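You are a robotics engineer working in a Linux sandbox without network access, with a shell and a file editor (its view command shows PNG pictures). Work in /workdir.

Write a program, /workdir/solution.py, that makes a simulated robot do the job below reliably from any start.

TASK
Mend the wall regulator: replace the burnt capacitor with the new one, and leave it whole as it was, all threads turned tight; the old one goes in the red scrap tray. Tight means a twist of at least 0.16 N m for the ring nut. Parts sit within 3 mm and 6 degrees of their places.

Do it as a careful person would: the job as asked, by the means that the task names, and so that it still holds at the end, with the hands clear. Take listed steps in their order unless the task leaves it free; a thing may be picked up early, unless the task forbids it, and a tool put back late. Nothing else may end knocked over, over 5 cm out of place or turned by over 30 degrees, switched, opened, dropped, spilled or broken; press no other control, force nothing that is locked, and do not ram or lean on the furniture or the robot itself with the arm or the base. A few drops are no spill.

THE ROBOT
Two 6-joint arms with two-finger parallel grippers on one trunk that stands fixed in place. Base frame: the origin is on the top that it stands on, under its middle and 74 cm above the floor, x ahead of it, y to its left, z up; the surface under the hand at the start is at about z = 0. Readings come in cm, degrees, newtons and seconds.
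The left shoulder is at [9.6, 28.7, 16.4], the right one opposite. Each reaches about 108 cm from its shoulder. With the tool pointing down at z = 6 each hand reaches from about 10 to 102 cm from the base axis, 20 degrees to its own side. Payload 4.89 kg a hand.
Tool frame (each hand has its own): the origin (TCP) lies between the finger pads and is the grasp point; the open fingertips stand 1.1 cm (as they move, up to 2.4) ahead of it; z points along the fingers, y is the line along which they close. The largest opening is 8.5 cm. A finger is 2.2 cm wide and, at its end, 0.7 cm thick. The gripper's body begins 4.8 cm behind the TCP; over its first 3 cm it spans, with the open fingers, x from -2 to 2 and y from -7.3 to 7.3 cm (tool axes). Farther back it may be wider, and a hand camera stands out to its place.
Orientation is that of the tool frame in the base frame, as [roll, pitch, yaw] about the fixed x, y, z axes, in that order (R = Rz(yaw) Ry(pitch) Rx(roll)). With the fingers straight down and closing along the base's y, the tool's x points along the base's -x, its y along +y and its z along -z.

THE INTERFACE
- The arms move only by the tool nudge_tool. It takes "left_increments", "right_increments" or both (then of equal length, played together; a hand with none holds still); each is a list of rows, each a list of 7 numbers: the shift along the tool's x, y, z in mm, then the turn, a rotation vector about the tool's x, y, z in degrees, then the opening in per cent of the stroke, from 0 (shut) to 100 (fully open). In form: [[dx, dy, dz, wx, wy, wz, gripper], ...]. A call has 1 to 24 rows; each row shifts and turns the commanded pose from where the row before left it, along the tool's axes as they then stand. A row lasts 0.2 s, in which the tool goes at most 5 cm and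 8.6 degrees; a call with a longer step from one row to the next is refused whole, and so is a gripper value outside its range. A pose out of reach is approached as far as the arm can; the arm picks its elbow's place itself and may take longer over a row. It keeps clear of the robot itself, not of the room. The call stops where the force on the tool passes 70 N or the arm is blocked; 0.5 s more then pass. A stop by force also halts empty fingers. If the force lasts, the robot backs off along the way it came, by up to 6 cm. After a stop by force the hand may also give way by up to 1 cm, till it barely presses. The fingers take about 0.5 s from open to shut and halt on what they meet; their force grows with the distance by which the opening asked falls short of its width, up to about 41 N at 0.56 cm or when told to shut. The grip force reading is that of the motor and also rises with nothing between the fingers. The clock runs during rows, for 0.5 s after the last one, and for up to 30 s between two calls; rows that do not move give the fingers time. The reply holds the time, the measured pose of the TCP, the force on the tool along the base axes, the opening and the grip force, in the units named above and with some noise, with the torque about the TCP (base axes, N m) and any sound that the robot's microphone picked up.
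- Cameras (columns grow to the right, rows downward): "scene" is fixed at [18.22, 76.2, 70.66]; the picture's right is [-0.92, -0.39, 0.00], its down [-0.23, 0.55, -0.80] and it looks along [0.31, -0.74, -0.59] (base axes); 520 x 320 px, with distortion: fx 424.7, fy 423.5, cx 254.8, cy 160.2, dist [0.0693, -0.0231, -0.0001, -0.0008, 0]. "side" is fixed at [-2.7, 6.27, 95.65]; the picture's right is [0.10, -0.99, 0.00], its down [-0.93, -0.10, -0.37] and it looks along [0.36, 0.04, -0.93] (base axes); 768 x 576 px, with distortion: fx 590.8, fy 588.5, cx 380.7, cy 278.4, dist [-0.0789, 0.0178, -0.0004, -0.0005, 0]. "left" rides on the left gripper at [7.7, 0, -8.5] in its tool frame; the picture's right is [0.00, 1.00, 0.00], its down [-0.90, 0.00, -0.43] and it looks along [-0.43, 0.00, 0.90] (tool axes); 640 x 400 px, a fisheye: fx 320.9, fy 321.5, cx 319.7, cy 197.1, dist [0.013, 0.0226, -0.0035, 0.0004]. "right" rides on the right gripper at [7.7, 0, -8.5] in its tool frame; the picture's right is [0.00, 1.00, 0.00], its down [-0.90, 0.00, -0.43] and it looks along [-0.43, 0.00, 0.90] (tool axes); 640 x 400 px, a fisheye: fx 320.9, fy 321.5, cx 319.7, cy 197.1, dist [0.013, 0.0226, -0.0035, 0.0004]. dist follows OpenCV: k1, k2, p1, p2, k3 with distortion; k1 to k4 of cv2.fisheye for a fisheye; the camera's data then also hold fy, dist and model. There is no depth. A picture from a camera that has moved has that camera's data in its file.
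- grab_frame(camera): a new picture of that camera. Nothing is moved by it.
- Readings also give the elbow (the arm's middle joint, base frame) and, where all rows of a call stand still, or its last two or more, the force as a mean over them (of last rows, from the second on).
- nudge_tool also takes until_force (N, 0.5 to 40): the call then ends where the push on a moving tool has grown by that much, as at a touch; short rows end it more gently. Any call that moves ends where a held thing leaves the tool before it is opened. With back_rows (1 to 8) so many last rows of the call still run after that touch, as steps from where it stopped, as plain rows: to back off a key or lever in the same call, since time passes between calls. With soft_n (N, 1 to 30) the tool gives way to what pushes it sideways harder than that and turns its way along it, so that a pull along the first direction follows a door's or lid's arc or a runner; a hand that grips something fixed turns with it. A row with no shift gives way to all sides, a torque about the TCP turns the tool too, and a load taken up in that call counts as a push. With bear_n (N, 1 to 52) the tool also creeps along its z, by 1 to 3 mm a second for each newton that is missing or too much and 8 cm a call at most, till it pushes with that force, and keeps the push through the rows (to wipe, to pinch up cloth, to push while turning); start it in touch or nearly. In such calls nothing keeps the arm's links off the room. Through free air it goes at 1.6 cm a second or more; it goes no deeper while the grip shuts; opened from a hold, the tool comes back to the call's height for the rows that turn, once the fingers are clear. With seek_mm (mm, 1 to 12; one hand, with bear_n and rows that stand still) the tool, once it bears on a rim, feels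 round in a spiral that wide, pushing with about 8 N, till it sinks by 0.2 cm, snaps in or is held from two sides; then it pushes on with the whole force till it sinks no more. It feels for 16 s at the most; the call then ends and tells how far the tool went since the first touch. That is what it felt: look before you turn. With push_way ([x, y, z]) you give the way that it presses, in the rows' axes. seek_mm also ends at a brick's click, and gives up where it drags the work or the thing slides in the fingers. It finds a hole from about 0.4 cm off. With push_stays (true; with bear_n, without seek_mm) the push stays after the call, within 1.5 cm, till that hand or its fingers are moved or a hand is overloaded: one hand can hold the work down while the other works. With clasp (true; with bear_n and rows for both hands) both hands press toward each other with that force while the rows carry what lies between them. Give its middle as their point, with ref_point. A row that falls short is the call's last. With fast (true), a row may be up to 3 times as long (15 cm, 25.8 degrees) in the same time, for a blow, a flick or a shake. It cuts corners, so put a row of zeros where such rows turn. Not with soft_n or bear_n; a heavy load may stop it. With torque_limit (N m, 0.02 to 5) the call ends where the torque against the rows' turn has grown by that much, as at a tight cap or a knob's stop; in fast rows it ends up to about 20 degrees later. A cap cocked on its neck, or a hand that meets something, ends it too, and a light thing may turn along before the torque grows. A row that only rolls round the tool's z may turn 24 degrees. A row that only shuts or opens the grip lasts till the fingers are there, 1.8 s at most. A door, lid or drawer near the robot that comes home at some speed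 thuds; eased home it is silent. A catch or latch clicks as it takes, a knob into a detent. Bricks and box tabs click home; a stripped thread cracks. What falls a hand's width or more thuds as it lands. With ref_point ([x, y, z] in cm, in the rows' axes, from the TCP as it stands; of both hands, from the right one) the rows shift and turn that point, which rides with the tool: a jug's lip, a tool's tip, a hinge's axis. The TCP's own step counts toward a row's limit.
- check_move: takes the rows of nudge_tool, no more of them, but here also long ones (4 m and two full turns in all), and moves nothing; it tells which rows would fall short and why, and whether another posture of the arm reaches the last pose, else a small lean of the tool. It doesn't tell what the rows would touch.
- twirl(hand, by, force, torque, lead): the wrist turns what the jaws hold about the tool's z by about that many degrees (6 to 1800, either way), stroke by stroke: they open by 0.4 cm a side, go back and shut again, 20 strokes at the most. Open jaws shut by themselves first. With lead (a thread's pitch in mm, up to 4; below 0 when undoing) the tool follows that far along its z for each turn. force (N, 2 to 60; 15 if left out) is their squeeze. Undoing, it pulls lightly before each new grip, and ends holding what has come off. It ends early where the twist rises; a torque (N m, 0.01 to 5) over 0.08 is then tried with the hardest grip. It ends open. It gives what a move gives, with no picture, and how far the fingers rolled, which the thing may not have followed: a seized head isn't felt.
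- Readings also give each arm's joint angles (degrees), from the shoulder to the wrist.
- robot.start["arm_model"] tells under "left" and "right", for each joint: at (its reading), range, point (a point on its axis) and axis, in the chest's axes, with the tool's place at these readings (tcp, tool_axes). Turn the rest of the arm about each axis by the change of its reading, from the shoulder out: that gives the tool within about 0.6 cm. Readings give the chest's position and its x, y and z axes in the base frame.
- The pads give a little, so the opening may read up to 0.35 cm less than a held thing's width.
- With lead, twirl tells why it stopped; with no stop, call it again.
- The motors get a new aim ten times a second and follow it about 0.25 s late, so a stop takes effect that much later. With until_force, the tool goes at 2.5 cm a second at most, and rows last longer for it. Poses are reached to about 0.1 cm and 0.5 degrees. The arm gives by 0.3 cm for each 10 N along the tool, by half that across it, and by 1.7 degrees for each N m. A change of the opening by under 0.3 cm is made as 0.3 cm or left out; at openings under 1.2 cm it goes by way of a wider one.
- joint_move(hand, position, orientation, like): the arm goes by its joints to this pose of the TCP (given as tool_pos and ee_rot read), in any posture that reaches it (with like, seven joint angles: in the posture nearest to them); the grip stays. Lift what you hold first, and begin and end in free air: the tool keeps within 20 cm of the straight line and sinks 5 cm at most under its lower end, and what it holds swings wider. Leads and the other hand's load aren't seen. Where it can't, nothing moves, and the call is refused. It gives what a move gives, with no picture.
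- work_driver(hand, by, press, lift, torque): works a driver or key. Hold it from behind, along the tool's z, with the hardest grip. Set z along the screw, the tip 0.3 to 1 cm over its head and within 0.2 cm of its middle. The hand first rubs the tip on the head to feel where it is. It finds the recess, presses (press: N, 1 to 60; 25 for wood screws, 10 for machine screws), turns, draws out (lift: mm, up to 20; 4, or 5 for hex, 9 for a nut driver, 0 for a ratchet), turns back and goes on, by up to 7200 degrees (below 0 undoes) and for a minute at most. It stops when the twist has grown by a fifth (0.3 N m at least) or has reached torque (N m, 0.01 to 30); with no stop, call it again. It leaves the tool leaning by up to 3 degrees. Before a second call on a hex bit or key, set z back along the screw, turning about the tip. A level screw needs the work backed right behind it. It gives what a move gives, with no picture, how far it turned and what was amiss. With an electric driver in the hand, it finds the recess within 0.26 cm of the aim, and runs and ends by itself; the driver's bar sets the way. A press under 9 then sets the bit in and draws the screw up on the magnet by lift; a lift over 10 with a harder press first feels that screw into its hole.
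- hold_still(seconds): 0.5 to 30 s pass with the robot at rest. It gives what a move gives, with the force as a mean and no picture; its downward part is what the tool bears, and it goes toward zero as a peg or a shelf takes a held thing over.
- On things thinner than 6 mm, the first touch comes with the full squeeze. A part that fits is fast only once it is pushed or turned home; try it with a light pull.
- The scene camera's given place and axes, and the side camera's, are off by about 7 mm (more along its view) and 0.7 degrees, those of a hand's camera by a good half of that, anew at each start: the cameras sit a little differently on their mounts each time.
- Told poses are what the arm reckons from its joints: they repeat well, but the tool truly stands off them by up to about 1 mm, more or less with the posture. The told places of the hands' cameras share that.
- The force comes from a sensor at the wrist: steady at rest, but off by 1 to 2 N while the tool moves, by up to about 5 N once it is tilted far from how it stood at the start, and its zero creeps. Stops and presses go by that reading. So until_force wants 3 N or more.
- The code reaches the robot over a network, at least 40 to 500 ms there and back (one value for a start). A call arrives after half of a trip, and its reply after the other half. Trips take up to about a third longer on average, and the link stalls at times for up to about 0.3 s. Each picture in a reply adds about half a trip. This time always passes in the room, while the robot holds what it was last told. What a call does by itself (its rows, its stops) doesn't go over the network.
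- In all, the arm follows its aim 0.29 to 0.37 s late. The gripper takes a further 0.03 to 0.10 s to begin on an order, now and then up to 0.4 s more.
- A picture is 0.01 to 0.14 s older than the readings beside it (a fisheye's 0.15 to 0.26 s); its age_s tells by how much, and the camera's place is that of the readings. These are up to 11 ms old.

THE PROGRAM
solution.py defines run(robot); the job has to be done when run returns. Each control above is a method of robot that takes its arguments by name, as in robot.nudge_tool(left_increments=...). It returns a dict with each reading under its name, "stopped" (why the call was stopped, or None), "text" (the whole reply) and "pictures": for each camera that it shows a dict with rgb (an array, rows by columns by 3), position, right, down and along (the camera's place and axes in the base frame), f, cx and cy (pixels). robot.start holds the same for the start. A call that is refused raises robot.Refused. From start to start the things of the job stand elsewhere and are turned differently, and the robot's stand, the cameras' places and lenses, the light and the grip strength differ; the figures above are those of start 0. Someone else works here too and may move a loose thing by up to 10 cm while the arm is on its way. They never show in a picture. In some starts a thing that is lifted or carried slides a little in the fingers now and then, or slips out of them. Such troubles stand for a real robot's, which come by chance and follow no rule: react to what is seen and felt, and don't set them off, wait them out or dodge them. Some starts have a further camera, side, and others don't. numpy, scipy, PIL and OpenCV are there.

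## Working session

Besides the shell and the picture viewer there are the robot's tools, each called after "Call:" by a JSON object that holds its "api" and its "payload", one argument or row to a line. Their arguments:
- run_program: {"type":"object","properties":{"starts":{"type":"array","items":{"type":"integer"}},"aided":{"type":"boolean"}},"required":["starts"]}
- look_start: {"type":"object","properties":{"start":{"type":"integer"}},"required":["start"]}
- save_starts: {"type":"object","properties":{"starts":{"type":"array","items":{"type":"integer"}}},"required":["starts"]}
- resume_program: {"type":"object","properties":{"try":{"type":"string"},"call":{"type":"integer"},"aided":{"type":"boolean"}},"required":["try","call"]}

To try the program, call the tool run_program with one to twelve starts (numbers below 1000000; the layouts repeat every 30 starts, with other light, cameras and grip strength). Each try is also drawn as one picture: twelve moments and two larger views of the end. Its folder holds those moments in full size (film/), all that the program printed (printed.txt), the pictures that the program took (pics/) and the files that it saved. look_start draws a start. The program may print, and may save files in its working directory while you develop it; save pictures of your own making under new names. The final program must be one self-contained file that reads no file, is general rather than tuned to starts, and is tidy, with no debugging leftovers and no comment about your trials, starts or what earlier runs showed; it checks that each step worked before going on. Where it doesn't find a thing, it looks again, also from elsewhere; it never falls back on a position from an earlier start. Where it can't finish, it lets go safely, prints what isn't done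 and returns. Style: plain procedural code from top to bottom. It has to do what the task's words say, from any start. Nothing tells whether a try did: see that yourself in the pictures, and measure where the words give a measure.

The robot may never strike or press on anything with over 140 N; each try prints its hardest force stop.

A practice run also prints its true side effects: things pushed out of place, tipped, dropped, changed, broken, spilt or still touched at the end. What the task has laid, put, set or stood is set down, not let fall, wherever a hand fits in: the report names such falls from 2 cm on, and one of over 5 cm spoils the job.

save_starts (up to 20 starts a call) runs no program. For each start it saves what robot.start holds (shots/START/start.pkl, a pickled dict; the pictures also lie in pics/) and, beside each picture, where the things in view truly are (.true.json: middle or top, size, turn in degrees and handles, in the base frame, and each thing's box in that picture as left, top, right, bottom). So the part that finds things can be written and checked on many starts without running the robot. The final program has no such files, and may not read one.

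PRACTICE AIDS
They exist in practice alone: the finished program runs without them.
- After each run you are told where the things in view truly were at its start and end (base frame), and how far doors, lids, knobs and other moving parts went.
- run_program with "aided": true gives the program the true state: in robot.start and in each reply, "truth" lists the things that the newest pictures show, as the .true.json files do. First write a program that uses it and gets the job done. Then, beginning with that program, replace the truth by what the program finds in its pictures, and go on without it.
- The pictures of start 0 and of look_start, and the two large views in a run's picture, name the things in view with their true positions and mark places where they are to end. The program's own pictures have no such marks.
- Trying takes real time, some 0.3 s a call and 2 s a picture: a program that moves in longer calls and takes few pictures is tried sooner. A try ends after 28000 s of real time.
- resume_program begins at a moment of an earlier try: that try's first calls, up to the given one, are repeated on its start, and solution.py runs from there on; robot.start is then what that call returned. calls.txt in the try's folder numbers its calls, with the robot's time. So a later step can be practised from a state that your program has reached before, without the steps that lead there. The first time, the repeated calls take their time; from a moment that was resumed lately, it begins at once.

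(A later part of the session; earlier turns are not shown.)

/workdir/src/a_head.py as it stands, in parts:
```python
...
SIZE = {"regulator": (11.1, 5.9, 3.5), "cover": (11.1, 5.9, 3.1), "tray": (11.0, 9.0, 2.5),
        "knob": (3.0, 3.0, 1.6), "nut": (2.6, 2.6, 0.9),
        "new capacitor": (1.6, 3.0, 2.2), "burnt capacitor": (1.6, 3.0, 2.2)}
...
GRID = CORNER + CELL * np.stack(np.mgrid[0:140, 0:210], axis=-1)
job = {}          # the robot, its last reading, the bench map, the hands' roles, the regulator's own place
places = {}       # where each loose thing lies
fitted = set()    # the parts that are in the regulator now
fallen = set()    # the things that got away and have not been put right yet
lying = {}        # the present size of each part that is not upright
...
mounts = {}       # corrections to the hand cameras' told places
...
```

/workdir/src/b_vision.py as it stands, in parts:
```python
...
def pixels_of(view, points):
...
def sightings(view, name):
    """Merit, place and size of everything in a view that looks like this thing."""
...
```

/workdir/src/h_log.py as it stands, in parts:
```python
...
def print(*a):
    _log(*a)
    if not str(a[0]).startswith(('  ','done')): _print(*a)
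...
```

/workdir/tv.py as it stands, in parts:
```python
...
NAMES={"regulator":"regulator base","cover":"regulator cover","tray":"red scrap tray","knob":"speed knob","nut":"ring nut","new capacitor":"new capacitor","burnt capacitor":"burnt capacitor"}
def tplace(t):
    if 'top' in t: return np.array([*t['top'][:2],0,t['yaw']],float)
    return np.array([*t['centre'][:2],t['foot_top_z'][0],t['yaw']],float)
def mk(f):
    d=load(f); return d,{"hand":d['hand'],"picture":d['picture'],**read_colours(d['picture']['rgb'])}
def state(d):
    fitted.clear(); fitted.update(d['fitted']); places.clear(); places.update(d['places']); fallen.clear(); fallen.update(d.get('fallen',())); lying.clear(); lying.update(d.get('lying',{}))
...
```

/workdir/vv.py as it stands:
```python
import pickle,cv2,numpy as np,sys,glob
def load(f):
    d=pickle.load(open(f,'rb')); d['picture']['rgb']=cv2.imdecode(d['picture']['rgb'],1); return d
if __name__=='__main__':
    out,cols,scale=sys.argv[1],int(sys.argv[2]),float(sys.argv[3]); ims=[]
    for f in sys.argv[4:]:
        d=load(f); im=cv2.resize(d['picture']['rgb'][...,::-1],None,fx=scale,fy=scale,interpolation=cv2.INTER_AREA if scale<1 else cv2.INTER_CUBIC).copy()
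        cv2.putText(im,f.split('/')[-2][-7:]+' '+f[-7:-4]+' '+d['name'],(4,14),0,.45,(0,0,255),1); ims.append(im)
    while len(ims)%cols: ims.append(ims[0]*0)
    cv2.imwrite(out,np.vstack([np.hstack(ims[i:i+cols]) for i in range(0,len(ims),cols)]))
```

```bash
cd /workdir && tail -5 runs/037_start92/solution.py; grep -n -e ' view [0-9]' -e '^[a-zA-Z]' runs/037_start92/log.txt | cut -c1-170
```

```text
_at=attempt
_look=look
def look(hand,name,yaw):
    if job['reading']['time_s']>1100: raise SystemExit
    return _look(hand,name,yaw)
6:   view 1 regulator [31.83, 12.74, 0.0, -105.54]  ('truth', [32.4, 12.7, 2.8], -106.0, 0)
7:   view 1 tray [16.36, 9.76, 0.0, 79.47]  ('truth', [16.9, 9.8, 0.4], 79.0, None)
8:   view 1 new capacitor [30.48, -2.31, 0.0, -43.57]  ('truth', [31.0, -2.4, 1.1], -44.0, 0)
9:done: find the things
11:   view 3 regulator [32.64, 12.65, 0.0, -105.64]  ('truth', [32.4, 12.7, 2.8], -106.0, 0)
18:   view 8 regulator [32.44, 12.81, 0.0, -105.62]  ('truth', [32.4, 12.7, 2.8], -106.0, 0)
29:INJECTED drop of knob [ 31.7   9.9  11.2 254.4  20.2]
31:pull the knob off: the knob slipped out of the right hand
37:   view 9 knob [31.79, 10.75, 4.6, -108.22]  ('truth', [31.8, 10.6, 5.5], -109.0, 0)
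39:   view 10 knob [31.78, 10.76, 4.6, -109.05]  ('truth', [31.8, 10.6, 5.5], -109.0, 0)
45:INJECTED drop of knob [3.330e+01 1.450e+01 9.100e+00 2.507e+02 1.000e-01]
47:pull the knob off: the knob slipped out of the right hand
50:   view 11 knob [33.34, 14.39, 3.5, -107.94]  ('truth', [33.3, 14.3, 4.3], -109.0, 0)
52:   view 12 knob [33.33, 14.42, 3.5, -108.39]  ('truth', [33.3, 14.3, 4.3], -109.0, 0)
62:   view 13 knob [26.03, 2.51, 0.0, -104.89]  ('truth', [26.0, 2.4, 0.8], -106.0, 0)
63:done: pull the knob off
65:   view 14 regulator [32.41, 12.83, 0.0, -105.75]  ('truth', [32.4, 12.7, 2.8], -106.0, 0)
72:   view 15 regulator [32.44, 12.81, 0.0, -105.48]  ('truth', [32.4, 12.7, 2.8], -106.0, 0)
104:INJECTED drop of nut [ 31.8  10.4   9.4 338.5  -0. ]
106:undo the ring nut: the nut slipped out of the right hand
112:   view 16 nut NOT SEEN  ('truth', [31.8, 10.6, 4.8], -77.0, 0)
114:   view 17 nut [31.77, 10.55, 3.5, -105.5]  ('truth', [31.8, 10.6, 4.8], -77.0, 0)
116:   view 18 nut [33.45, 9.07, 3.5, 161.42] (0.9, 2.6, 2.6) ('truth', [31.8, 10.6, 4.8], -77.0, 0)
118:   view 19 nut [31.94, 10.82, 4.6, 161.42]  ('truth', [31.8, 10.6, 4.8], -77.0, 0)
124:INJECTED drop of nut [ 33.5  13.4   9.  161.4  -0.2]
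126:undo the ring nut: the nut slipped out of the right hand
129:   view 20 nut NOT SEEN  ('truth', [33.5, 13.2, 4.8], -76.0, 0)
131:   view 21 nut [33.51, 13.48, 3.5, 161.4]  ('truth', [33.5, 13.2, 4.8], -76.0, 0)
133:   view 22 nut [33.5, 13.57, 3.5, 161.4]  ('truth', [33.5, 13.2, 4.8], -76.0, 0)
135:   view 23 nut [38.11, 20.3, 0.0, 176.04] (0.9, 2.6, 2.6) ('truth', [33.5, 13.2, 4.8], -76.0, 0)
137:   view 24 nut [31.12, 33.56, 0.0, 16.92] (0.9, 2.6, 2.6) ('truth', [33.5, 13.2, 4.8], -76.0, 0)
139:   view 25 nut [45.74, 28.3, 0.0, 93.57] (0.9, 2.6, 2.6) ('truth', [33.5, 13.2, 4.8], -76.0, 0)
141:   view 26 nut [46.1, 28.24, 0.0, 101.13] (0.9, 2.6, 2.6) ('truth', [33.5, 13.2, 4.8], -76.0, 0)
142:undo the ring nut: no hand can move the nut
144:   view 27 nut [46.13, 28.25, 0.0, 102.94] (0.9, 2.6, 2.6) ('truth', [33.5, 13.2, 4.8], -76.0, 0)
145:undo the ring nut: no hand can move the nut
147:   view 28 nut [46.14, 28.25, 0.0, 102.91] (0.9, 2.6, 2.6) ('truth', [33.5, 13.2, 4.8], -76.0, 0)
148:undo the ring nut: no hand can move the nut
150:   view 29 nut [46.14, 28.25, 0.0, 102.97] (0.9, 2.6, 2.6) ('truth', [33.5, 13.2, 4.8], -76.0, 0)
151:undo the ring nut: no hand can move the nut
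153:   view 30 nut [46.14, 28.25, 0.0, 102.79] (0.9, 2.6, 2.6) ('truth', [33.5, 13.2, 4.8], -76.0, 0)
154:undo the ring nut: no hand can move the nut
155:not done: undo the ring nut; lift the cover off; put the burnt capacitor in the tray; seat the new capacitor; put the cover on; tighten the ring nut; push the knob on
157:done: draw the hands clear
158:real seconds 461 cpu 28
```

View /workdir/runs/037_start92/film.png

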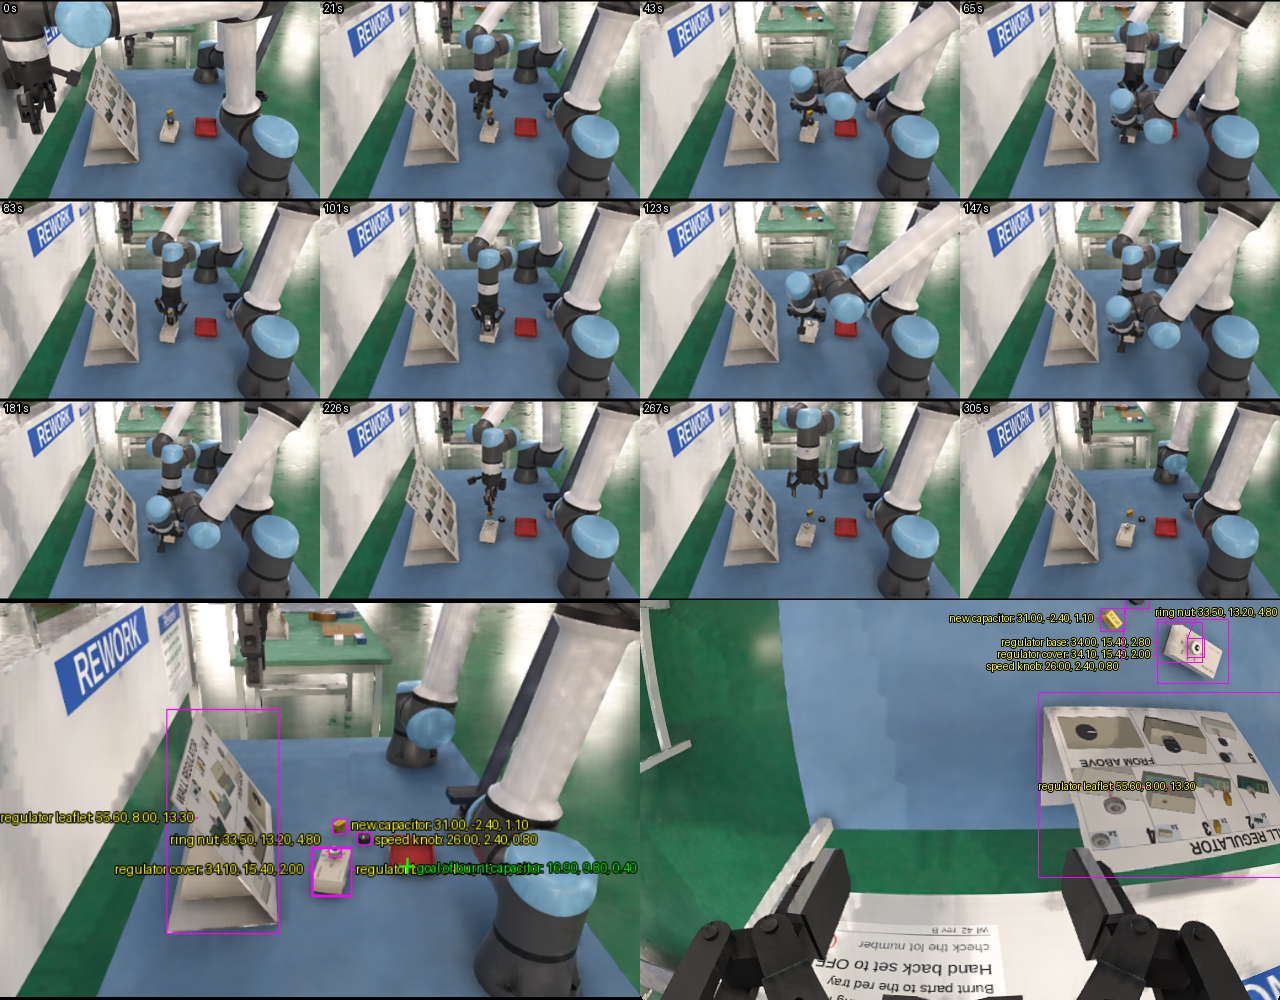

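```bash
cd /workdir && sed -n 98,142p runs/037_start92/log.txt | cut -c1-260; python vv.py v/t.png 3 0.75 runs/037_start92/view01[6-9].pkl runs/037_start92/view02[0-4].pkl
```

```text
      t205 r wind<undo_nut<attempt n7 [31.83, 10.63, 6.97, 338.6, -0.1] F [-0.1, 0.3, 0.3] Tz 0.0 w 2.52 43.7  
      t209 r regrip_nut<undo_nut<attempt n11 [31.81, 10.63, 6.97, 170.5, -0.1] F [0.2, 0.4, 0.1] Tz 0.0 w 2.6 43.7  
      t211 r wind<undo_nut<attempt n7 [31.83, 10.64, 7.05, 338.6, -0.0] F [0.2, 0.0, 0.8] Tz 0.01 w 2.6 43.6  
      t214 r glide<glide<undo_nut n10 [31.81, 10.57, 8.58, 338.5, -0.0] F [0.1, 0.1, -0.4] Tz 0.0 w 2.6 43.9  
      t215 r glide<glide<carry n1 [31.83, 10.47, 9.4, 338.5, -0.0] F [0.0, 0.3, -0.3] Tz 0.0 w 2.6 43.6  
      t216 r glide<glide<carry n1 [31.82, 10.43, 9.41, 338.5, -0.0] F [0.3, -0.1, -0.6] Tz 0.01 w 2.6 43.7  
INJECTED drop of nut [ 31.8  10.4   9.4 338.5  -0. ]
      t219 r glide<carry<set_down n1 [31.79, 10.38, 12.43, 338.5, -0.0] F [0.3, -0.5, 0.2] Tz 0.0 w 0.0 35.7  
undo the ring nut: the nut slipped out of the right hand
      t220 r set_jaws<let_go<free_hands n1 [31.79, 10.38, 12.43, 338.5, -0.0] F [0.1, -0.4, 0.1] Tz 0.01 w 1.6 0.0  
      t221 l set_jaws<let_go<free_hands n1 [33.43, 16.31, 2.47, 74.3, 38.2] F [-0.7, 1.6, -0.5] Tz 0.1 w 7.48 0.1  
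      t222 l glide<glide<let_go n5 [33.37, 16.27, 10.58, 74.36, 38.1] F [-1.2, 2.5, -2.0] Tz 0.12 w 7.48 0.0  
      t226 l glide<glide<rest n16 [45.92, 28.47, 46.06, 180.1, -0.1] F [0.2, -0.5, -0.5] Tz 0.0 w 7.48 0.1  
      t228 r glide<glide<view_from n4 [29.49, 11.18, 10.5, 338.5, -0.0] F [0.5, -0.1, 0.3] Tz 0.03 w 8.53 0.0  
   view 16 nut NOT SEEN  ('truth', [31.8, 10.6, 4.8], -77.0, 0)
      t238 r glide<glide<view_from n36 [31.24, 7.87, 20.12, 78.6, -0.1] F [0.1, -0.4, -0.2] Tz 0.02 w 8.53 0.0  
   view 17 nut [31.77, 10.55, 3.5, -105.5]  ('truth', [31.8, 10.6, 4.8], -77.0, 0)
      t241 r glide<glide<view_from n6 [31.26, 8.04, 10.55, 78.6, -0.1] F [0.2, -0.3, -0.3] Tz 0.02 w 8.53 0.1  
   view 18 nut [33.45, 9.07, 3.5, 161.42] (0.9, 2.6, 2.6) ('truth', [31.8, 10.6, 4.8], -77.0, 0)
      t244 r glide<glide<view_from n4 [32.65, 6.7, 10.5, 71.5, -0.1] F [0.1, -0.2, 0.1] Tz 0.02 w 8.53 0.0  
   view 19 nut [31.94, 10.82, 4.6, 161.42]  ('truth', [31.8, 10.6, 4.8], -77.0, 0)
      t250 r glide<glide<travel n13 [31.92, 10.78, 10.5, 161.6, 0.2] F [0.4, -0.8, 0.1] Tz 0.01 w 4.6 0.1  
      t252 r feel_down<close_on<take n4 [31.95, 10.84, 7.31, 161.4, 0.2] F [0.0, -0.4, 0.4] Tz 0.02 w 4.6 0.1  
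      t253 r set_jaws<close_on<take n1 [31.94, 10.83, 7.3, 161.4, -0.2] F [-0.1, -0.4, 0.3] Tz 0.01 w 2.6 43.8  
      t254 r glide<glide<carry n2 [31.92, 10.8, 9.07, 161.4, -0.2] F [-0.1, -0.1, -2.3] Tz 0.0 w 2.6 43.7  
      t256 r glide<glide<carry n2 [33.52, 13.44, 9.03, 161.4, -0.2] F [-0.1, -0.4, -1.4] Tz 0.01 w 2.6 43.8  
INJECTED drop of nut [ 33.5  13.4   9.  161.4  -0.2]
      t259 r glide<carry<set_down n1 [33.52, 13.42, 12.05, 161.4, -0.2] F [-0.2, -0.6, -0.6] Tz 0.02 w 0.0 28.2  
undo the ring nut: the nut slipped out of the right hand
      t260 r set_jaws<let_go<free_hands n1 [33.52, 13.42, 12.05, 161.4, -0.2] F [-0.1, -0.4, -0.4] Tz 0.02 w 1.6 0.0  
      t262 r glide<glide<view_from n4 [35.87, 12.54, 10.51, 160.9, -0.2] F [0.0, -0.3, 0.0] Tz 0.03 w 8.53 0.0  
   view 20 nut NOT SEEN  ('truth', [33.5, 13.2, 4.8], -76.0, 0)
      t267 r glide<glide<view_from n16 [33.9, 15.9, 19.97, 261.1, 0.2] F [0.6, -0.5, -0.4] Tz -0.01 w 8.53 0.0  
   view 21 nut [33.51, 13.48, 3.5, 161.4]  ('truth', [33.5, 13.2, 4.8], -76.0, 0)
      t270 r glide<glide<view_from n6 [33.85, 15.94, 10.48, 261.6, -0.0] F [-0.2, -0.5, 0.1] Tz 0.02 w 8.53 0.1  
   view 22 nut [33.5, 13.57, 3.5, 161.4]  ('truth', [33.5, 13.2, 4.8], -76.0, 0)
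      t273 r glide<glide<view_from n5 [34.25, 15.92, 10.46, 251.2, -0.0] F [0.0, -0.2, 0.1] Tz 0.03 w 8.53 0.1  
   view 23 nut [38.11, 20.3, 0.0, 176.04] (0.9, 2.6, 2.6) ('truth', [33.5, 13.2, 4.8], -76.0, 0)
      t276 r glide<glide<view_from n5 [38.86, 22.69, 10.53, 251.3, 0.0] F [0.3, -0.5, -0.1] Tz 0.02 w 8.53 0.0  
   view 24 nut [31.12, 33.56, 0.0, 16.92] (0.9, 2.6, 2.6) ('truth', [33.5, 13.2, 4.8], -76.0, 0)
      t279 r glide<glide<view_from n7 [31.87, 35.86, 10.47, 251.2, -0.0] F [0.0, -0.6, -0.2] Tz 0.02 w 8.53 0.1  
   view 25 nut [45.74, 28.3, 0.0, 93.57] (0.9, 2.6, 2.6) ('truth', [33.5, 13.2, 4.8], -76.0, 0)
      t282 r glide<glide<view_from n7 [44.59, 34.22, 10.46, 281.4, -0.2] F [0.3, -0.4, -0.1] Tz 0.01 w 8.53 0.0  
   view 26 nut [46.1, 28.24, 0.0, 101.13] (0.9, 2.6, 2.6) ('truth', [33.5, 13.2, 4.8], -76.0, 0)
undo the ring nut: no hand can move the nut
```

View /workdir/v/t.png

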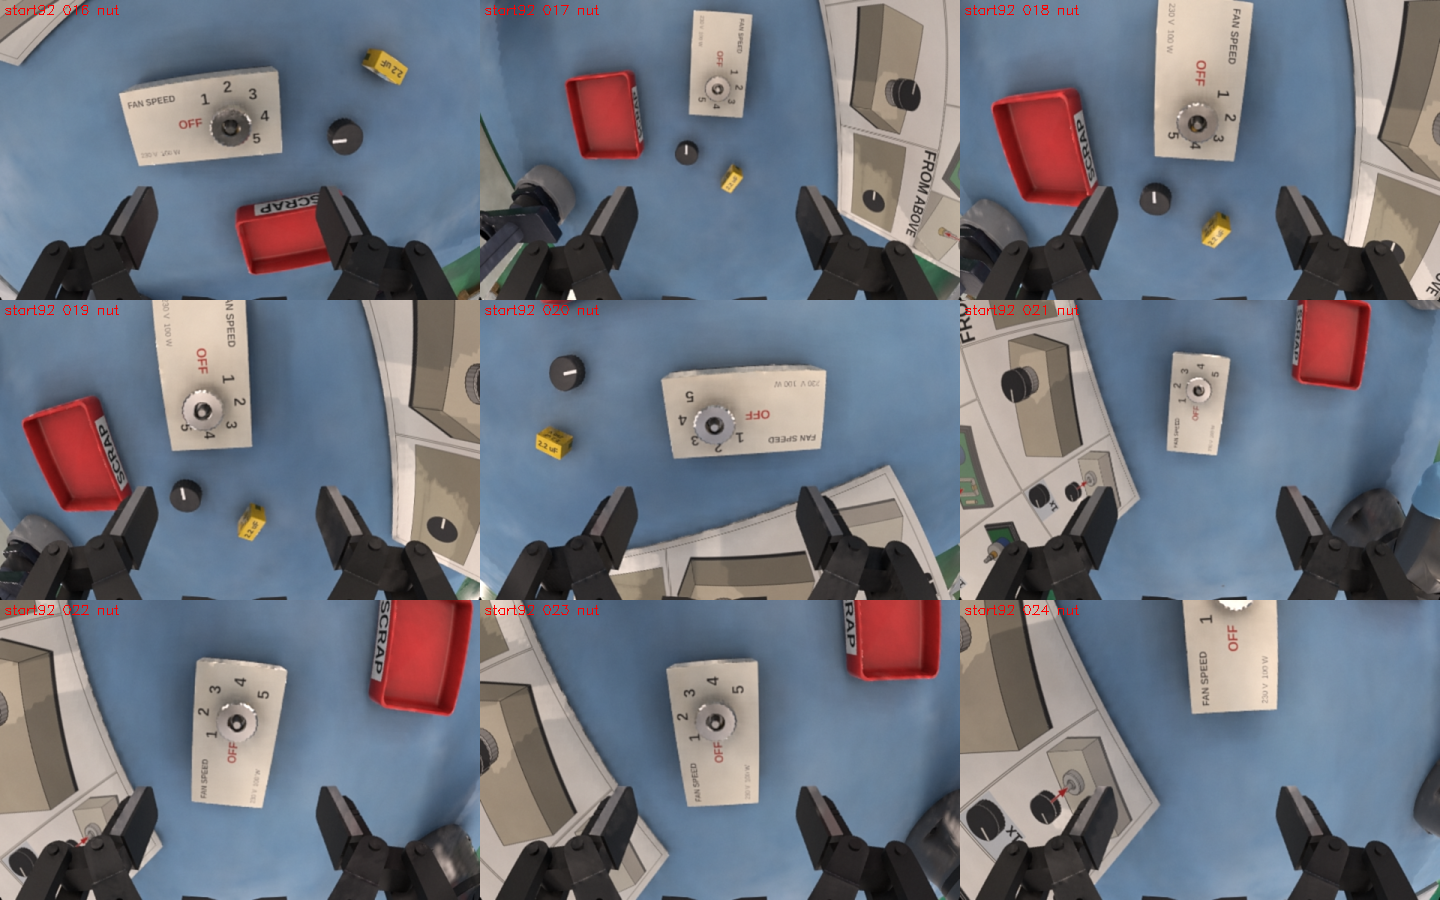

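```bash
cd /workdir && cat tv.py tw.py; ls runs; for r in runs/0[23]*; do echo $r $(ls $r/view*.pkl 2>/dev/null | wc -l); done; python vv.py v/t.png 2 0.8 runs/037_start92/view02[4-7].pkl
```

```text
import sys,time
from vv import *
exec(open('src/a_head.py').read()+open('src/b_vision.py').read())
NAMES={"regulator":"regulator base","cover":"regulator cover","tray":"red scrap tray","knob":"speed knob","nut":"ring nut","new capacitor":"new capacitor","burnt capacitor":"burnt capacitor"}
def tplace(t):
    if 'top' in t: return np.array([*t['top'][:2],0,t['yaw']],float)
    return np.array([*t['centre'][:2],t['foot_top_z'][0],t['yaw']],float)
def mk(f):
    d=load(f); return d,{"hand":d['hand'],"picture":d['picture'],**read_colours(d['picture']['rgb'])}
def state(d):
    fitted.clear(); fitted.update(d['fitted']); places.clear(); places.update(d['places']); fallen.clear(); fallen.update(d.get('fallen',())); lying.clear(); lying.update(d.get('lying',{}))
if __name__=='__main__':
  for run in sys.argv[1:]:
    print(run); mounts.clear()
    vs=[mk(f)+(f,) for f in sorted(glob.glob(run+'/view*.pkl'))]
    cal=[x for x in vs if x[0]['name']=='calib']
    if cal:
        state(cal[0][0]); fit_mount([v for d,v,f in cal]); tp=tplace(cal[0][0]['truth']['regulator base'])
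        print(' mount',{k:np.round(m,2).tolist() for k,m in mounts.items()},'err',np.round(places['regulator']-tp,2))
    errs=[]
    for d,v,f in vs:
        for name in (('regulator','tray','new capacitor') if d['name']=='survey' else ['regulator'] if d['name']=='calib' else [d['name']]):
            if NAMES[name] not in d['truth']: continue
            state(d)
            if d['name']=='survey': places.clear()
            tp=tplace(d['truth'][NAMES[name]])
            S=sorted(sightings(v,name),key=lambda s:-s[0]); ok=notice(v,name)
            false=[float(round(m,2)) for m,p,_ in S if np.hypot(*(p-tp)[:2])>1.5]
            e=places[name]-tp if ok else None
            if ok: e[3]=0 if name=='nut' else wrap(e[3],180 if name in('tray','burnt capacitor') else 360)
            near=v['hand'] in mounts and d['name']!='survey'
            if ok and near: errs.append(e)
            if not ok or false or S[0][0]<.7 or np.hypot(*e[:2])>(.2 if near else .9) or abs(e[2])>.1 or abs(e[3])>2:
                print('  ',f[-7:-4],d['hand'][0],name[:7].ljust(7),(f"{e[0]:5.2f} {e[1]:5.2f} {e[2]:4.1f} {e[3]:6.1f} merit {S[0][0]:.2f}" if ok else 'MISSED'),false or '')
    if errs: print('   mean',np.mean(errs,0).round(2),'sd',np.std(errs,0).round(2))
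from tv import *
name=sys.argv[1]
for f in sorted(glob.glob(sys.argv[2]+'/view*.pkl'))[int(sys.argv[3]):int(sys.argv[4])]:
    d,v=mk(f)
    if d['name']!=name or NAMES[name] not in d['truth']: continue
    state(d); mounts.clear(); mounts.update(d.get('mounts',{})); t=d['truth'][NAMES[name]]; fallen.add(name)
    if name=='knob': fitted.add('cover')
    S=sorted(sightings(v,name),key=lambda s:-s[0]); pos,ax=camera_of(v)
    print(f[-7:-4],'cam',np.round(pos-t['centre']).astype(int),t['yaw'],t['tilt'],[(round(float(m),2),np.round(p[:2]-t['centre'][:2],1).tolist(),round(p[3]),s) for m,p,s in S[:3]])
003_start0
004_start0
005_start27
006_start27
007_start27
008_start29
009_start29
010_start29
011_start29
012_start29
013_start29
014_start29
015_start29
016_start29
017_start29
018_start29
019_start22
020_start0
020_start12
021_start7
022_start1
022_start12
022_start16
022_start27
022_start29
023_start16
024_start1
025_start1
026_start1
027_start30
027_start31
027_start32
027_start33
027_start34
027_start35
027_start36
027_start37
027_start38
027_start39
028_start40
028_start41
028_start42
028_start43
028_start44
028_start45
028_start46
028_start47
028_start48
028_start49
029_start50
029_start51
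029_start52
029_start53
029_start54
029_start55
029_start56
029_start57
029_start58
029_start59
030_start62
031_start29
031_start63
031_start64
031_start70
032_start60
033_start60
034_start60
035_start60
036_start60
037_start92
runs/020_start0 24
runs/020_start12 10
runs/021_start7 0
runs/022_start1 28
runs/022_start12 24
runs/022_start16 24
runs/022_start27 28
runs/022_start29 28
runs/023_start16 0
runs/024_start1 0
runs/025_start1 0
runs/026_start1 0
runs/027_start30 2
runs/027_start31 2
runs/027_start32 2
runs/027_start33 2
runs/027_start34 2
runs/027_start35 2
runs/027_start36 2
runs/027_start37 2
runs/027_start38 2
runs/027_start39 2
runs/028_start40 2
runs/028_start41 2
runs/028_start42 2
runs/028_start43 2
runs/028_start44 2
runs/028_start45 2
runs/028_start46 2
runs/028_start47 2
runs/028_start48 2
runs/028_start49 2
runs/029_start50 2
runs/029_start51 2
runs/029_start52 2
runs/029_start53 2
runs/029_start54 2
runs/029_start55 2
runs/029_start56 2
runs/029_start57 2
runs/029_start58 2
runs/029_start59 2
runs/030_start62 26
runs/031_start29 25
runs/031_start63 30
runs/031_start64 28
runs/031_start70 33
runs/032_start60 46
runs/033_start60 72
runs/034_start60 26
runs/035_start60 0
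runs/036_start60 37
runs/037_start92 30
```

View /workdir/v/t.png

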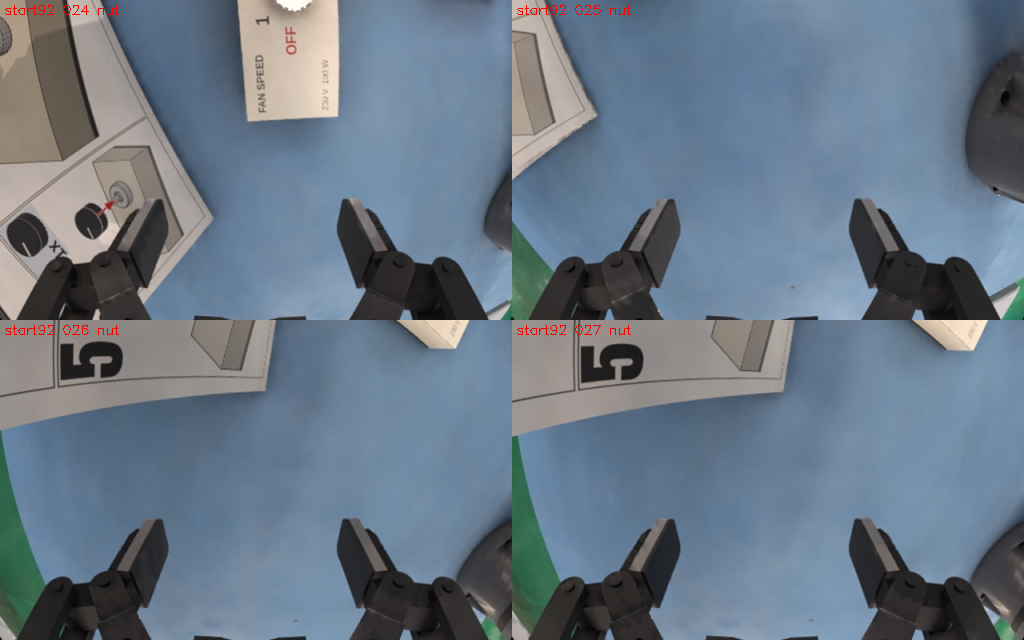

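```bash
cd /workdir && cat > tf.py <<'EOF'
# false sightings of fallen parts over stored views with truth
from tv import *
import multiprocessing as mp
def one(f):
    d,v=mk(f); out=[]
    if not d['truth'] or d['name'] in('survey','calib') or 'regulator' not in d['places'] or not d.get('mounts'): return out
    for name in NAMESEL:
        state(d); mounts.clear(); mounts.update(d.get('mounts',{}))
        t=d['truth'].get(NAMES[name]); tr=d['truth'].get('regulator base')
        if tr and np.hypot(*(tplace(tr)-places['regulator'])[:2])>.6: places['regulator']=tplace(tr)*[1,1,0,1]
        if name in fitted and (name!='nut' or 'knob' in fitted): continue
        fitted.discard(name); fallen.add(name); places.pop(name,None); lying.pop(name,None)
        job['bare']=BARE.get(f.split('/')[1],np.ones(GRID.shape[:2],bool))
        S=sorted(sightings(v,name),key=lambda s:-s[0])
        c=np.array(t['centre'] if 'centre' in t else t['top']) if t else None
        px=pixels_of(v,c) if t else None
        inview=t is not None and 40<px[0]<600 and 30<px[1]<260
        true=[(round(float(m),2),float(p[2]),s!=SIZE[name],round(float(np.hypot(*(p[:2]-c[:2]))),2)) for m,p,s in S if t and np.hypot(*(p[:2]-c[:2]))<1]
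        false=[(round(float(m),2),np.round(p[:3],1).tolist(),s!=SIZE[name]) for m,p,s in S if not t or np.hypot(*(p[:2]-c[:2]))>=1]
        out.append((f,name,inview,c,t and t.get('tilt'),true,false))
    return out
NAMESEL=sys.argv[1].split(',')
BARE={}
for r in glob.glob('runs/*/state01.pkl'): BARE[r.split('/')[1]]=pickle.load(open(r,'rb'))['job']['bare']
fs=sorted(f for r in sys.argv[2:] for f in glob.glob(r+'/view*.pkl'))
with mp.Pool(2) as p: R=sum(p.map(one,fs),[])
for name in NAMESEL:
    Q=[r for r in R if r[1]==name]
    print(name,'views',len(Q),'in view',sum(r[2] for r in Q),'missed',sum(r[2] and not r[5] for r in Q),'with false',sum(bool(r[6]) for r in Q),'false wins',sum(bool(r[6]) and (not r[5] or r[6][0][0]>r[5][0][0]) for r in Q))
    for f,_,iv,c,tilt,true,false in Q:
        if false or (iv and not true) or (iv and name=='nut' and c[2]>3): print('  ',f[5:16],f[-7:-4],iv,c,tilt,true[:2],'FALSE',false[:2])
EOF
time python tf.py nut runs/020_start0 runs/022_start1 runs/022_start27 runs/03[2-7]* 2>&1 | cut -c1-200 | head -120
```

```text
nut views 189 in view 113 missed 9 with false 108 false wins 33
   032_start60 010 True [25.5 11.4  3.9] 0 [(0.6, 3.5, False, 0.13), (0.6, 3.5, False, 0.13)] FALSE [(0.74, [33.2, 15.7, 0.0], True), (0.66, [29.5, 19.4, 0.0], True)]
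   032_start60 011 True [25.5 11.4  3.9] 0 [(0.67, 3.5, False, 0.15), (0.67, 3.5, False, 0.16)] FALSE [(0.74, [33.2, 15.7, 0.0], True)]
   032_start60 012 True [25.5 11.4  3.9] 0 [(0.98, 4.6, False, 0.29), (0.98, 3.5, False, 0.14)] FALSE []
   032_start60 013 True [25.5 11.4  3.9] 0 [(0.98, 3.5, False, 0.09), (0.98, 3.5, False, 0.09)] FALSE [(0.54, [18.2, 22.2, 0.0], True)]
   032_start60 014 True [25.5 11.4  3.9] 0 [(0.98, 3.5, False, 0.07), (0.98, 3.5, False, 0.07)] FALSE [(0.42, [25.6, 8.6, 3.5], True)]
   032_start60 015 True [25.5 11.4  3.9] 0 [(0.98, 3.5, False, 0.1)] FALSE [(0.42, [25.6, 8.6, 3.5], True)]
   032_start60 020 True [15.6 13.   0.5] 0 [(0.98, 0.0, False, 0.11)] FALSE [(0.49, [25.9, 11.1, 4.6], True), (0.49, [25.9, 12.0, 0.8], True)]
   032_start60 021 True [15.6 13.   0.5] 0 [(0.98, 0.0, False, 0.18)] FALSE [(0.81, [25.3, 11.9, 0.8], False), (0.69, [25.9, 13.6, 0.8], True)]
   032_start60 022 True [15.6 13.   0.5] 0 [] FALSE [(0.98, [25.5, 11.4, 4.6], False), (0.86, [25.3, 10.6, 0.8], False)]
   032_start60 024 False [15.6 13.   0.5] 0 [] FALSE [(0.59, [27.2, -11.0, 0.4], True)]
   032_start60 025 True [15.6 13.   0.5] 0 [(0.98, 0.0, False, 0.08)] FALSE [(0.78, [25.4, 12.2, 0.8], False), (0.68, [25.6, 12.2, 0.8], True)]
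   032_start60 026 True [15.6 13.   0.5] 0 [(0.98, 0.0, False, 0.18)] FALSE [(0.76, [27.4, -0.3, 0.0], True), (0.6, [29.2, 15.2, 0.8], False)]
   032_start60 027 False [15.6 13.   0.5] 0 [(0.98, 0.0, False, 0.22)] FALSE [(0.68, [27.7, 13.9, 0.8], True), (0.67, [24.9, 12.0, 0.8], True)]
   032_start60 031 False [15.6 13.   0.5] 0 [(0.8, 0.0, False, 0.11)] FALSE [(0.98, [25.2, 11.0, 4.6], False), (0.6, [23.0, 10.8, 0.8], False)]
   032_start60 033 False [15.6 13.   0.5] 0 [] FALSE [(0.67, [27.9, 14.9, 0.8], False)]
   032_start60 034 False [15.6 13.   0.5] 0 [] FALSE [(0.58, [27.8, 10.2, 0.8], False)]
   032_start60 035 False [15.6 13.   0.5] 0 [] FALSE [(0.69, [27.9, 14.9, 0.8], False)]
   032_start60 036 False [15.6 13.   0.5] 0 [] FALSE [(0.62, [27.7, 10.2, 0.8], False), (0.6, [26.9, 10.6, 0.8], True)]
   032_start60 037 False [15.6 13.   0.5] 0 [(0.85, 0.0, False, 0.11)] FALSE [(0.98, [25.2, 10.9, 4.6], False), (0.47, [25.7, 11.6, 0.8], True)]
   032_start60 038 True [15.6 13.   0.5] 0 [(0.98, 0.0, False, 0.16)] FALSE [(0.69, [29.2, 13.8, 0.8], False), (0.48, [29.2, 13.8, 0.8], True)]
   032_start60 041 False [15.6 13.   0.5] 0 [(0.74, 0.0, False, 0.18)] FALSE [(0.65, [26.7, 13.2, 0.8], False)]
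   032_start60 042 False [15.6 13.   0.5] 0 [(0.76, 0.0, False, 0.3)] FALSE [(0.6, [31.2, 13.5, 0.8], False), (0.6, [26.7, 13.1, 0.8], False)]
   032_start60 043 False [15.6 13.   0.5] 0 [(0.98, 0.0, False, 0.2)] FALSE [(0.63, [22.2, -16.8, 0.4], True)]
   032_start60 044 False [15.6 13.   0.5] 0 [(0.98, 0.0, False, 0.67)] FALSE [(0.6, [22.2, -16.6, 0.4], True)]
   032_start60 046 False [15.6 13.   0.5] 0 [(0.71, 0.0, False, 0.13)] FALSE [(0.98, [25.2, 10.9, 4.6], False)]
   033_start60 001 False [15.6 13.   0.5] 0 [] FALSE [(0.71, [29.9, 15.4, 0.8], False), (0.6, [26.1, 12.1, 0.8], False)]
   033_start60 002 False [15.6 13.   0.5] 0 [] FALSE [(0.6, [26.1, 12.1, 0.8], False)]
   033_start60 003 False [15.6 13.   0.5] 0 [(0.98, 0.0, False, 0.15)] FALSE [(0.94, [25.3, 10.9, 4.6], False), (0.66, [26.3, 12.2, 0.8], False)]
   033_start60 004 False [15.6 13.   0.5] 0 [(0.98, 0.0, False, 0.13)] FALSE [(0.91, [25.4, 11.0, 4.6], False), (0.66, [26.4, 12.3, 0.8], False)]
   033_start60 005 True [15.6 13.   0.5] 0 [(0.98, 0.0, False, 0.11)] FALSE [(0.53, [25.3, 11.3, 4.6], True)]
   033_start60 006 True [15.6 13.   0.5] 0 [(0.98, 0.0, False, 0.1)] FALSE [(0.53, [25.3, 11.3, 4.6], True)]
   033_start60 008 True [15.6 13.   0.5] 0 [(0.98, 0.0, False, 0.15)] FALSE [(0.51, [28.1, 15.3, 0.8], True)]
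   033_start60 011 False [15.6 13.   0.5] 0 [(0.98, 0.0, False, 0.15)] FALSE [(0.6, [28.1, 12.2, 0.8], False), (0.58, [26.3, 13.5, 0.8], True)]
   033_start60 013 True [15.6 13.   0.5] 0 [(0.98, 0.0, False, 0.74)] FALSE [(0.98, [25.7, 11.4, 4.6], False), (0.89, [25.6, 10.6, 0.8], False)]
   033_start60 017 True [15.6 13.   0.5] 0 [(0.98, 0.0, False, 0.11)] FALSE [(0.59, [28.0, 12.4, 0.8], False)]
   033_start60 019 False [15.6 13.   0.5] 0 [(0.98, 0.0, False, 0.17)] FALSE [(0.58, [26.4, 13.4, 0.8], True)]
   033_start60 021 False [15.6 13.   0.5] 0 [(0.98, 0.0, False, 0.13)] FALSE [(0.6, [28.1, 12.1, 0.8], False), (0.54, [26.7, 13.9, 0.8], True)]
   033_start60 023 True [15.6 13.   0.5] 0 [(0.98, 0.0, False, 0.25)] FALSE [(0.98, [26.1, 11.3, 4.6], False), (0.83, [25.3, 11.4, 0.8], False)]
   033_start60 025 True [15.6 13.   0.5] 0 [(0.98, 0.0, False, 0.71)] FALSE [(0.98, [25.8, 11.4, 4.6], False), (0.93, [25.6, 10.6, 0.8], False)]
   033_start60 027 True [15.6 13.   0.5] 0 [(0.98, 0.0, False, 0.15)] FALSE [(0.53, [26.9, 12.5, 0.8], False)]
   033_start60 028 True [15.6 13.   0.5] 0 [(0.98, 0.0, False, 0.13)] FALSE [(0.6, [28.8, 15.7, 0.8], False), (0.58, [28.1, -9.2, 0.4], True)]
   033_start60 029 True [15.6 13.   0.5] 0 [(0.98, 0.0, False, 0.14)] FALSE [(0.59, [28.0, 12.5, 0.8], False)]
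   033_start60 030 True [15.6 13.   0.5] 0 [] FALSE [(0.98, [25.7, 11.4, 4.6], False), (0.93, [25.6, 10.6, 0.8], False)]
   033_start60 032 False [15.6 13.   0.5] 0 [] FALSE [(0.59, [28.1, -10.7, 0.4], True), (0.59, [28.1, -10.7, 0.4], True)]
   033_start60 033 True [15.6 13.   0.5] 0 [(0.98, 0.0, False, 0.12)] FALSE [(0.56, [23.0, -17.0, 0.4], True), (0.45, [28.9, 13.9, 0.8], False)]
   033_start60 034 False [15.6 13.   0.5] 0 [] FALSE [(0.98, [25.5, 11.5, 4.6], False), (0.56, [23.6, 11.7, 0.8], True)]
   033_start60 035 True [15.6 13.   0.5] 0 [(0.98, 0.0, False, 0.09)] FALSE [(0.98, [26.2, 11.1, 4.6], False), (0.86, [25.5, 11.7, 0.8], False)]
   033_start60 036 False [15.6 13.   0.5] 0 [(0.98, 0.0, False, 0.17)] FALSE [(0.58, [26.6, 13.4, 0.8], True)]
   033_start60 039 True [15.6 13.   0.5] 0 [(0.98, 0.0, False, 0.23)] FALSE [(0.98, [26.1, 11.3, 4.6], False), (0.84, [25.4, 11.4, 0.8], False)]
   033_start60 040 True [15.6 13.   0.5] 0 [(0.98, 0.0, False, 0.16)] FALSE [(0.72, [12.4, -12.3, 3.1], True)]
   033_start60 041 True [15.6 13.   0.5] 0 [] FALSE [(0.98, [25.7, 11.4, 4.6], False), (0.89, [25.6, 10.6, 0.8], False)]
   033_start60 043 True [15.6 13.   0.5] 0 [(0.98, 0.0, False, 0.14)] FALSE [(0.45, [26.9, 12.5, 0.8], False)]
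   033_start60 044 True [15.6 13.   0.5] 0 [(0.98, 0.0, False, 0.14)] FALSE [(0.58, [25.7, 11.6, 0.8], False)]
   033_start60 045 True [15.6 13.   0.5] 0 [(0.98, 0.0, False, 0.22)] FALSE [(0.59, [2.4, -3.2, 0.0], True)]
   033_start60 046 True [15.6 13.   0.5] 0 [] FALSE [(0.98, [25.7, 11.4, 4.6], False), (0.88, [25.5, 10.6, 0.8], False)]
   033_start60 048 True [15.6 13.   0.5] 0 [(0.98, 0.0, False, 0.16)] FALSE [(0.63, [26.8, 12.5, 0.8], False)]
   033_start60 052 False [15.6 13.   0.5] 0 [(0.98, 0.0, False, 0.12)] FALSE [(0.58, [28.2, 12.1, 0.8], False)]
   033_start60 054 True [15.6 13.   0.5] 0 [] FALSE [(0.99, [25.7, 11.4, 4.6], False), (0.83, [25.6, 10.6, 0.8], False)]
   033_start60 057 True [15.6 13.   0.5] 0 [(0.98, 0.0, False, 0.17)] FALSE [(0.62, [25.6, 11.6, 0.8], False)]
   033_start60 059 True [15.6 13.   0.5] 0 [(0.98, 0.0, False, 0.71)] FALSE [(0.98, [25.7, 11.4, 4.6], False), (0.87, [25.5, 10.6, 0.8], False)]
   033_start60 061 True [15.6 13.   0.5] 0 [(0.98, 0.0, False, 0.17)] FALSE [(0.58, [28.2, -9.4, 0.4], True)]
   033_start60 062 True [15.6 13.   0.5] 0 [(0.98, 0.0, False, 0.16)] FALSE [(0.58, [28.2, -9.4, 0.4], True), (0.43, [29.5, -16.5, 0.4], True)]
   033_start60 063 True [15.6 13.   0.5] 0 [(0.98, 0.0, False, 0.15)] FALSE [(0.62, [25.6, 11.6, 0.8], False)]
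   033_start60 064 True [15.6 13.   0.5] 0 [(0.98, 0.0, False, 0.72)] FALSE [(0.98, [25.8, 11.4, 4.6], False), (0.87, [25.6, 10.6, 0.8], False)]
   033_start60 068 True [15.6 13.   0.5] 0 [(0.98, 0.0, False, 0.13)] FALSE [(0.64, [28.0, 14.8, 0.8], False), (0.58, [25.7, 11.6, 0.8], False)]
   033_start60 069 True [15.6 13.   0.5] 0 [(0.98, 0.0, False, 0.69)] FALSE [(0.98, [25.7, 11.4, 4.6], False), (0.9, [25.6, 10.6, 0.8], False)]
   033_start60 072 True [15.6 13.   0.5] 0 [(0.98, 0.0, False, 0.1)] FALSE [(0.58, [28.1, 14.9, 0.8], False)]
   033_start60 073 True [15.6 13.   0.5] 0 [(0.98, 0.0, False, 0.13)] FALSE [(0.83, [25.9, 12.1, 0.8], False)]
   033_start60 074 False [15.6 13.   0.5] 0 [(0.98, 0.0, False, 0.14)] FALSE [(0.66, [25.9, 11.3, 0.8], True)]
   033_start60 076 False [15.6 13.   0.5] 0 [(0.98, 0.0, False, 0.13)] FALSE [(0.58, [26.6, 13.5, 0.8], True), (0.58, [28.2, 12.1, 0.8], False)]
   033_start60 078 False [15.6 13.   0.5] 0 [(0.98, 0.0, False, 0.11)] FALSE [(0.6, [28.2, 12.1, 0.8], False), (0.58, [26.6, 13.6, 0.8], True)]
   033_start60 080 False [15.6 13.   0.5] 0 [(0.98, 0.0, False, 0.14)] FALSE [(0.58, [28.1, 12.2, 0.8], False), (0.54, [26.6, 13.9, 0.8], True)]
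   033_start60 081 True [15.6 13.   0.5] 0 [(0.98, 0.0, False, 0.14)] FALSE [(0.58, [28.0, 15.0, 0.8], False)]
   034_start60 001 False [15.6 13.   0.5] 0 [] FALSE [(0.58, [26.1, 12.1, 0.8], False)]
   034_start60 003 False [15.6 13.   0.5] 0 [(0.98, 0.0, False, 0.14)] FALSE [(0.87, [25.4, 11.0, 4.6], False), (0.7, [26.3, 12.2, 0.8], False)]
   034_start60 004 False [15.6 13.   0.5] 0 [(0.98, 0.0, False, 0.16)] FALSE [(0.91, [25.3, 11.0, 4.6], False), (0.71, [21.9, -14.6, 0.4], False)]
   034_start60 005 True [15.6 13.   0.5] 0 [(0.98, 0.0, False, 0.11)] FALSE [(0.54, [25.4, 11.3, 4.6], True)]
   034_start60 006 True [15.6 13.   0.5] 0 [(0.98, 0.0, False, 0.15)] FALSE [(0.53, [25.4, 11.3, 4.6], True)]
   034_start60 008 True [15.6 13.   0.5] 0 [(0.98, 0.0, False, 0.16)] FALSE [(0.57, [29.1, -8.4, 0.4], True)]
   034_start60 009 True [15.6 13.   0.5] 0 [(0.98, 0.0, False, 0.16)] FALSE [(0.62, [26.7, 12.6, 0.8], False), (0.57, [28.9, -8.6, 0.4], True)]
   034_start60 010 True [15.6 13.   0.5] 0 [(0.98, 0.0, False, 0.15)] FALSE [(0.55, [28.5, -8.5, 0.4], True)]
   034_start60 013 True [27.7 28.   0.5] 0 [(0.98, 0.0, False, 0.17)] FALSE [(0.64, [48.1, 27.6, 0.0], True)]
   034_start60 016 True [15.5 10.1  0.5] 0 [(0.96, 0.0, False, 0.13)] FALSE [(0.69, [45.7, 14.1, 0.0], False), (0.6, [25.9, 11.4, 0.8], False)]
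   034_start60 017 False [15.5 10.1  0.5] 0 [] FALSE [(0.98, [25.4, 11.0, 4.6], False)]
   034_start60 022 True [25.9 11.5  3.9] 0 [(0.98, 3.5, False, 0.19), (0.98, 3.5, False, 0.19)] FALSE [(0.42, [26.0, 8.6, 3.5], True)]
   034_start60 023 False [25.9 11.5  3.9] 0 [] FALSE [(0.77, [33.9, 16.4, 0.0], True)]
   036_start60 001 False [15.6 13.   0.5] 0 [] FALSE [(0.71, [29.9, 15.4, 0.8], False), (0.62, [26.1, 12.1, 0.8], False)]
   036_start60 002 False [15.6 13.   0.5] 0 [] FALSE [(0.51, [29.9, 15.6, 0.8], False)]
   036_start60 003 False [15.6 13.   0.5] 0 [(0.98, 0.0, False, 0.13)] FALSE [(0.87, [25.3, 11.1, 4.6], False), (0.64, [26.3, 12.3, 0.8], False)]
   036_start60 004 False [15.6 13.   0.5] 0 [(0.98, 0.0, False, 0.17)] FALSE [(0.71, [25.2, 11.0, 4.6], False), (0.62, [26.4, 12.3, 0.8], False)]
   036_start60 005 False [15.6 13.   0.5] 0 [(0.76, 0.0, False, 0.17)] FALSE [(0.98, [25.4, 11.0, 4.6], False)]
   036_start60 006 False [15.6 13.   0.5] 0 [(0.98, 0.0, False, 0.16)] FALSE [(0.89, [25.3, 11.0, 4.6], False), (0.69, [21.9, -14.6, 0.4], False)]
   036_start60 007 True [15.6 13.   0.5] 0 [(0.98, 0.0, False, 0.13)] FALSE [(0.51, [26.9, 16.3, 3.5], True)]
   036_start60 009 True [17.2 -1.9  0.5] 0 [(0.98, 0.0, False, 0.12)] FALSE [(0.75, [34.3, 16.5, 0.0], True)]
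   036_start60 010 True [17.2 -2.1  0.5] 180 [(0.98, 0.0, False, 0.09)] FALSE [(0.75, [42.7, -12.8, 0.0], True)]
   036_start60 015 True [17.  -2.   0.5] 180 [(0.98, 0.0, False, 0.09)] FALSE [(0.76, [34.2, 16.6, 0.0], True)]
   036_start60 016 True [17.  -2.1  0.5] 0 [(0.98, 0.0, False, 0.05)] FALSE [(0.74, [34.3, 16.7, 0.0], True)]
   036_start60 020 True [19.9  2.2  0.5] 0 [(0.96, 0.0, False, 0.1)] FALSE [(0.82, [33.4, 16.0, 0.0], True)]
   036_start60 026 True [25.7 11.3  3.9] 0 [(0.98, 3.5, False, 0.14), (0.98, 3.5, False, 0.14)] FALSE []
   036_start60 027 False [25.7 11.3  3.9] 0 [] FALSE [(0.77, [33.7, 15.9, 0.0], True)]
   036_start60 028 True [25.7 11.3  3.9] 0 [(0.69, 4.6, False, 0.69), (0.58, 4.6, False, 0.69)] FALSE []
   036_start60 031 False [25.7 11.3  3.9] 0 [] FALSE [(0.58, [16.6, -16.0, 0.0], True), (0.57, [5.9, 3.3, 0.0], True)]
   036_start60 032 False [25.7 11.3  3.9] 0 [] FALSE [(0.58, [16.4, -16.6, 0.0], True)]
   036_start60 033 True [25.7 11.3  3.9] 0 [(0.98, 3.5, False, 0.14), (0.98, 3.5, False, 0.14)] FALSE []
   036_start60 034 False [25.7 11.3  3.9] 0 [] FALSE [(0.77, [33.8, 16.3, 0.0], True)]
   037_start92 009 True [31.8 10.6  3.9] 0 [] FALSE [(0.57, [24.0, 21.4, 0.0], True)]
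   037_start92 010 True [31.8 10.6  3.9] 0 [] FALSE []
   037_start92 011 True [31.8 10.6  3.9] 0 [(0.98, 3.5, False, 0.09), (0.96, 3.5, False, 0.09)] FALSE []
   037_start92 012 True [31.8 10.6  3.9] 0 [(0.91, 3.5, False, 0.09), (0.91, 3.5, False, 0.1)] FALSE []
   037_start92 014 True [31.8 10.6  3.9] 0 [(0.62, 3.5, False, 0.09), (0.62, 4.6, False, 0.15)] FALSE []
   037_start92 015 True [31.8 10.6  3.9] 0 [(0.67, 3.5, False, 0.06), (0.65, 4.6, False, 0.19)] FALSE []
   037_start92 016 True [31.8 10.6  4.8] 0 [] FALSE []
   037_start92 017 True [31.8 10.6  4.8] 0 [(0.98, 3.5, False, 0.06), (0.98, 3.5, False, 0.06)] FALSE [(0.6, [33.5, 8.7, 3.5], True), (0.58, [12.3, 5.8, 0.4], True)]
   037_start92 018 True [31.8 10.6  4.8] 0 [] FALSE [(0.62, [33.4, 9.1, 3.5], True), (0.61, [12.5, 6.0, 0.4], True)]
   037_start92 019 True [31.8 10.6  4.8] 0 [(0.8, 4.6, False, 0.27), (0.8, 4.6, False, 0.26)] FALSE [(0.72, [40.1, -2.7, 0.0], True)]
   037_start92 020 True [33.5 13.2  4.8] 0 [(0.62, 4.6, False, 0.31)] FALSE []
   037_start92 021 True [33.5 13.2  4.8] 0 [(0.96, 4.6, False, 0.06), (0.96, 4.6, False, 0.06)] FALSE [(0.53, [31.4, 10.6, 3.5], True)]
   037_start92 022 True [33.5 13.2  4.8] 0 [(0.78, 4.6, False, 0.07), (0.78, 4.6, False, 0.07)] FALSE []
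   037_start92 023 True [33.5 13.2  4.8] 0 [(0.65, 4.6, False, 0.07), (0.6, 4.6, False, 0.07)] FALSE []
real	1m49.326s
user	3m30.467s
sys	0m1.487s
```

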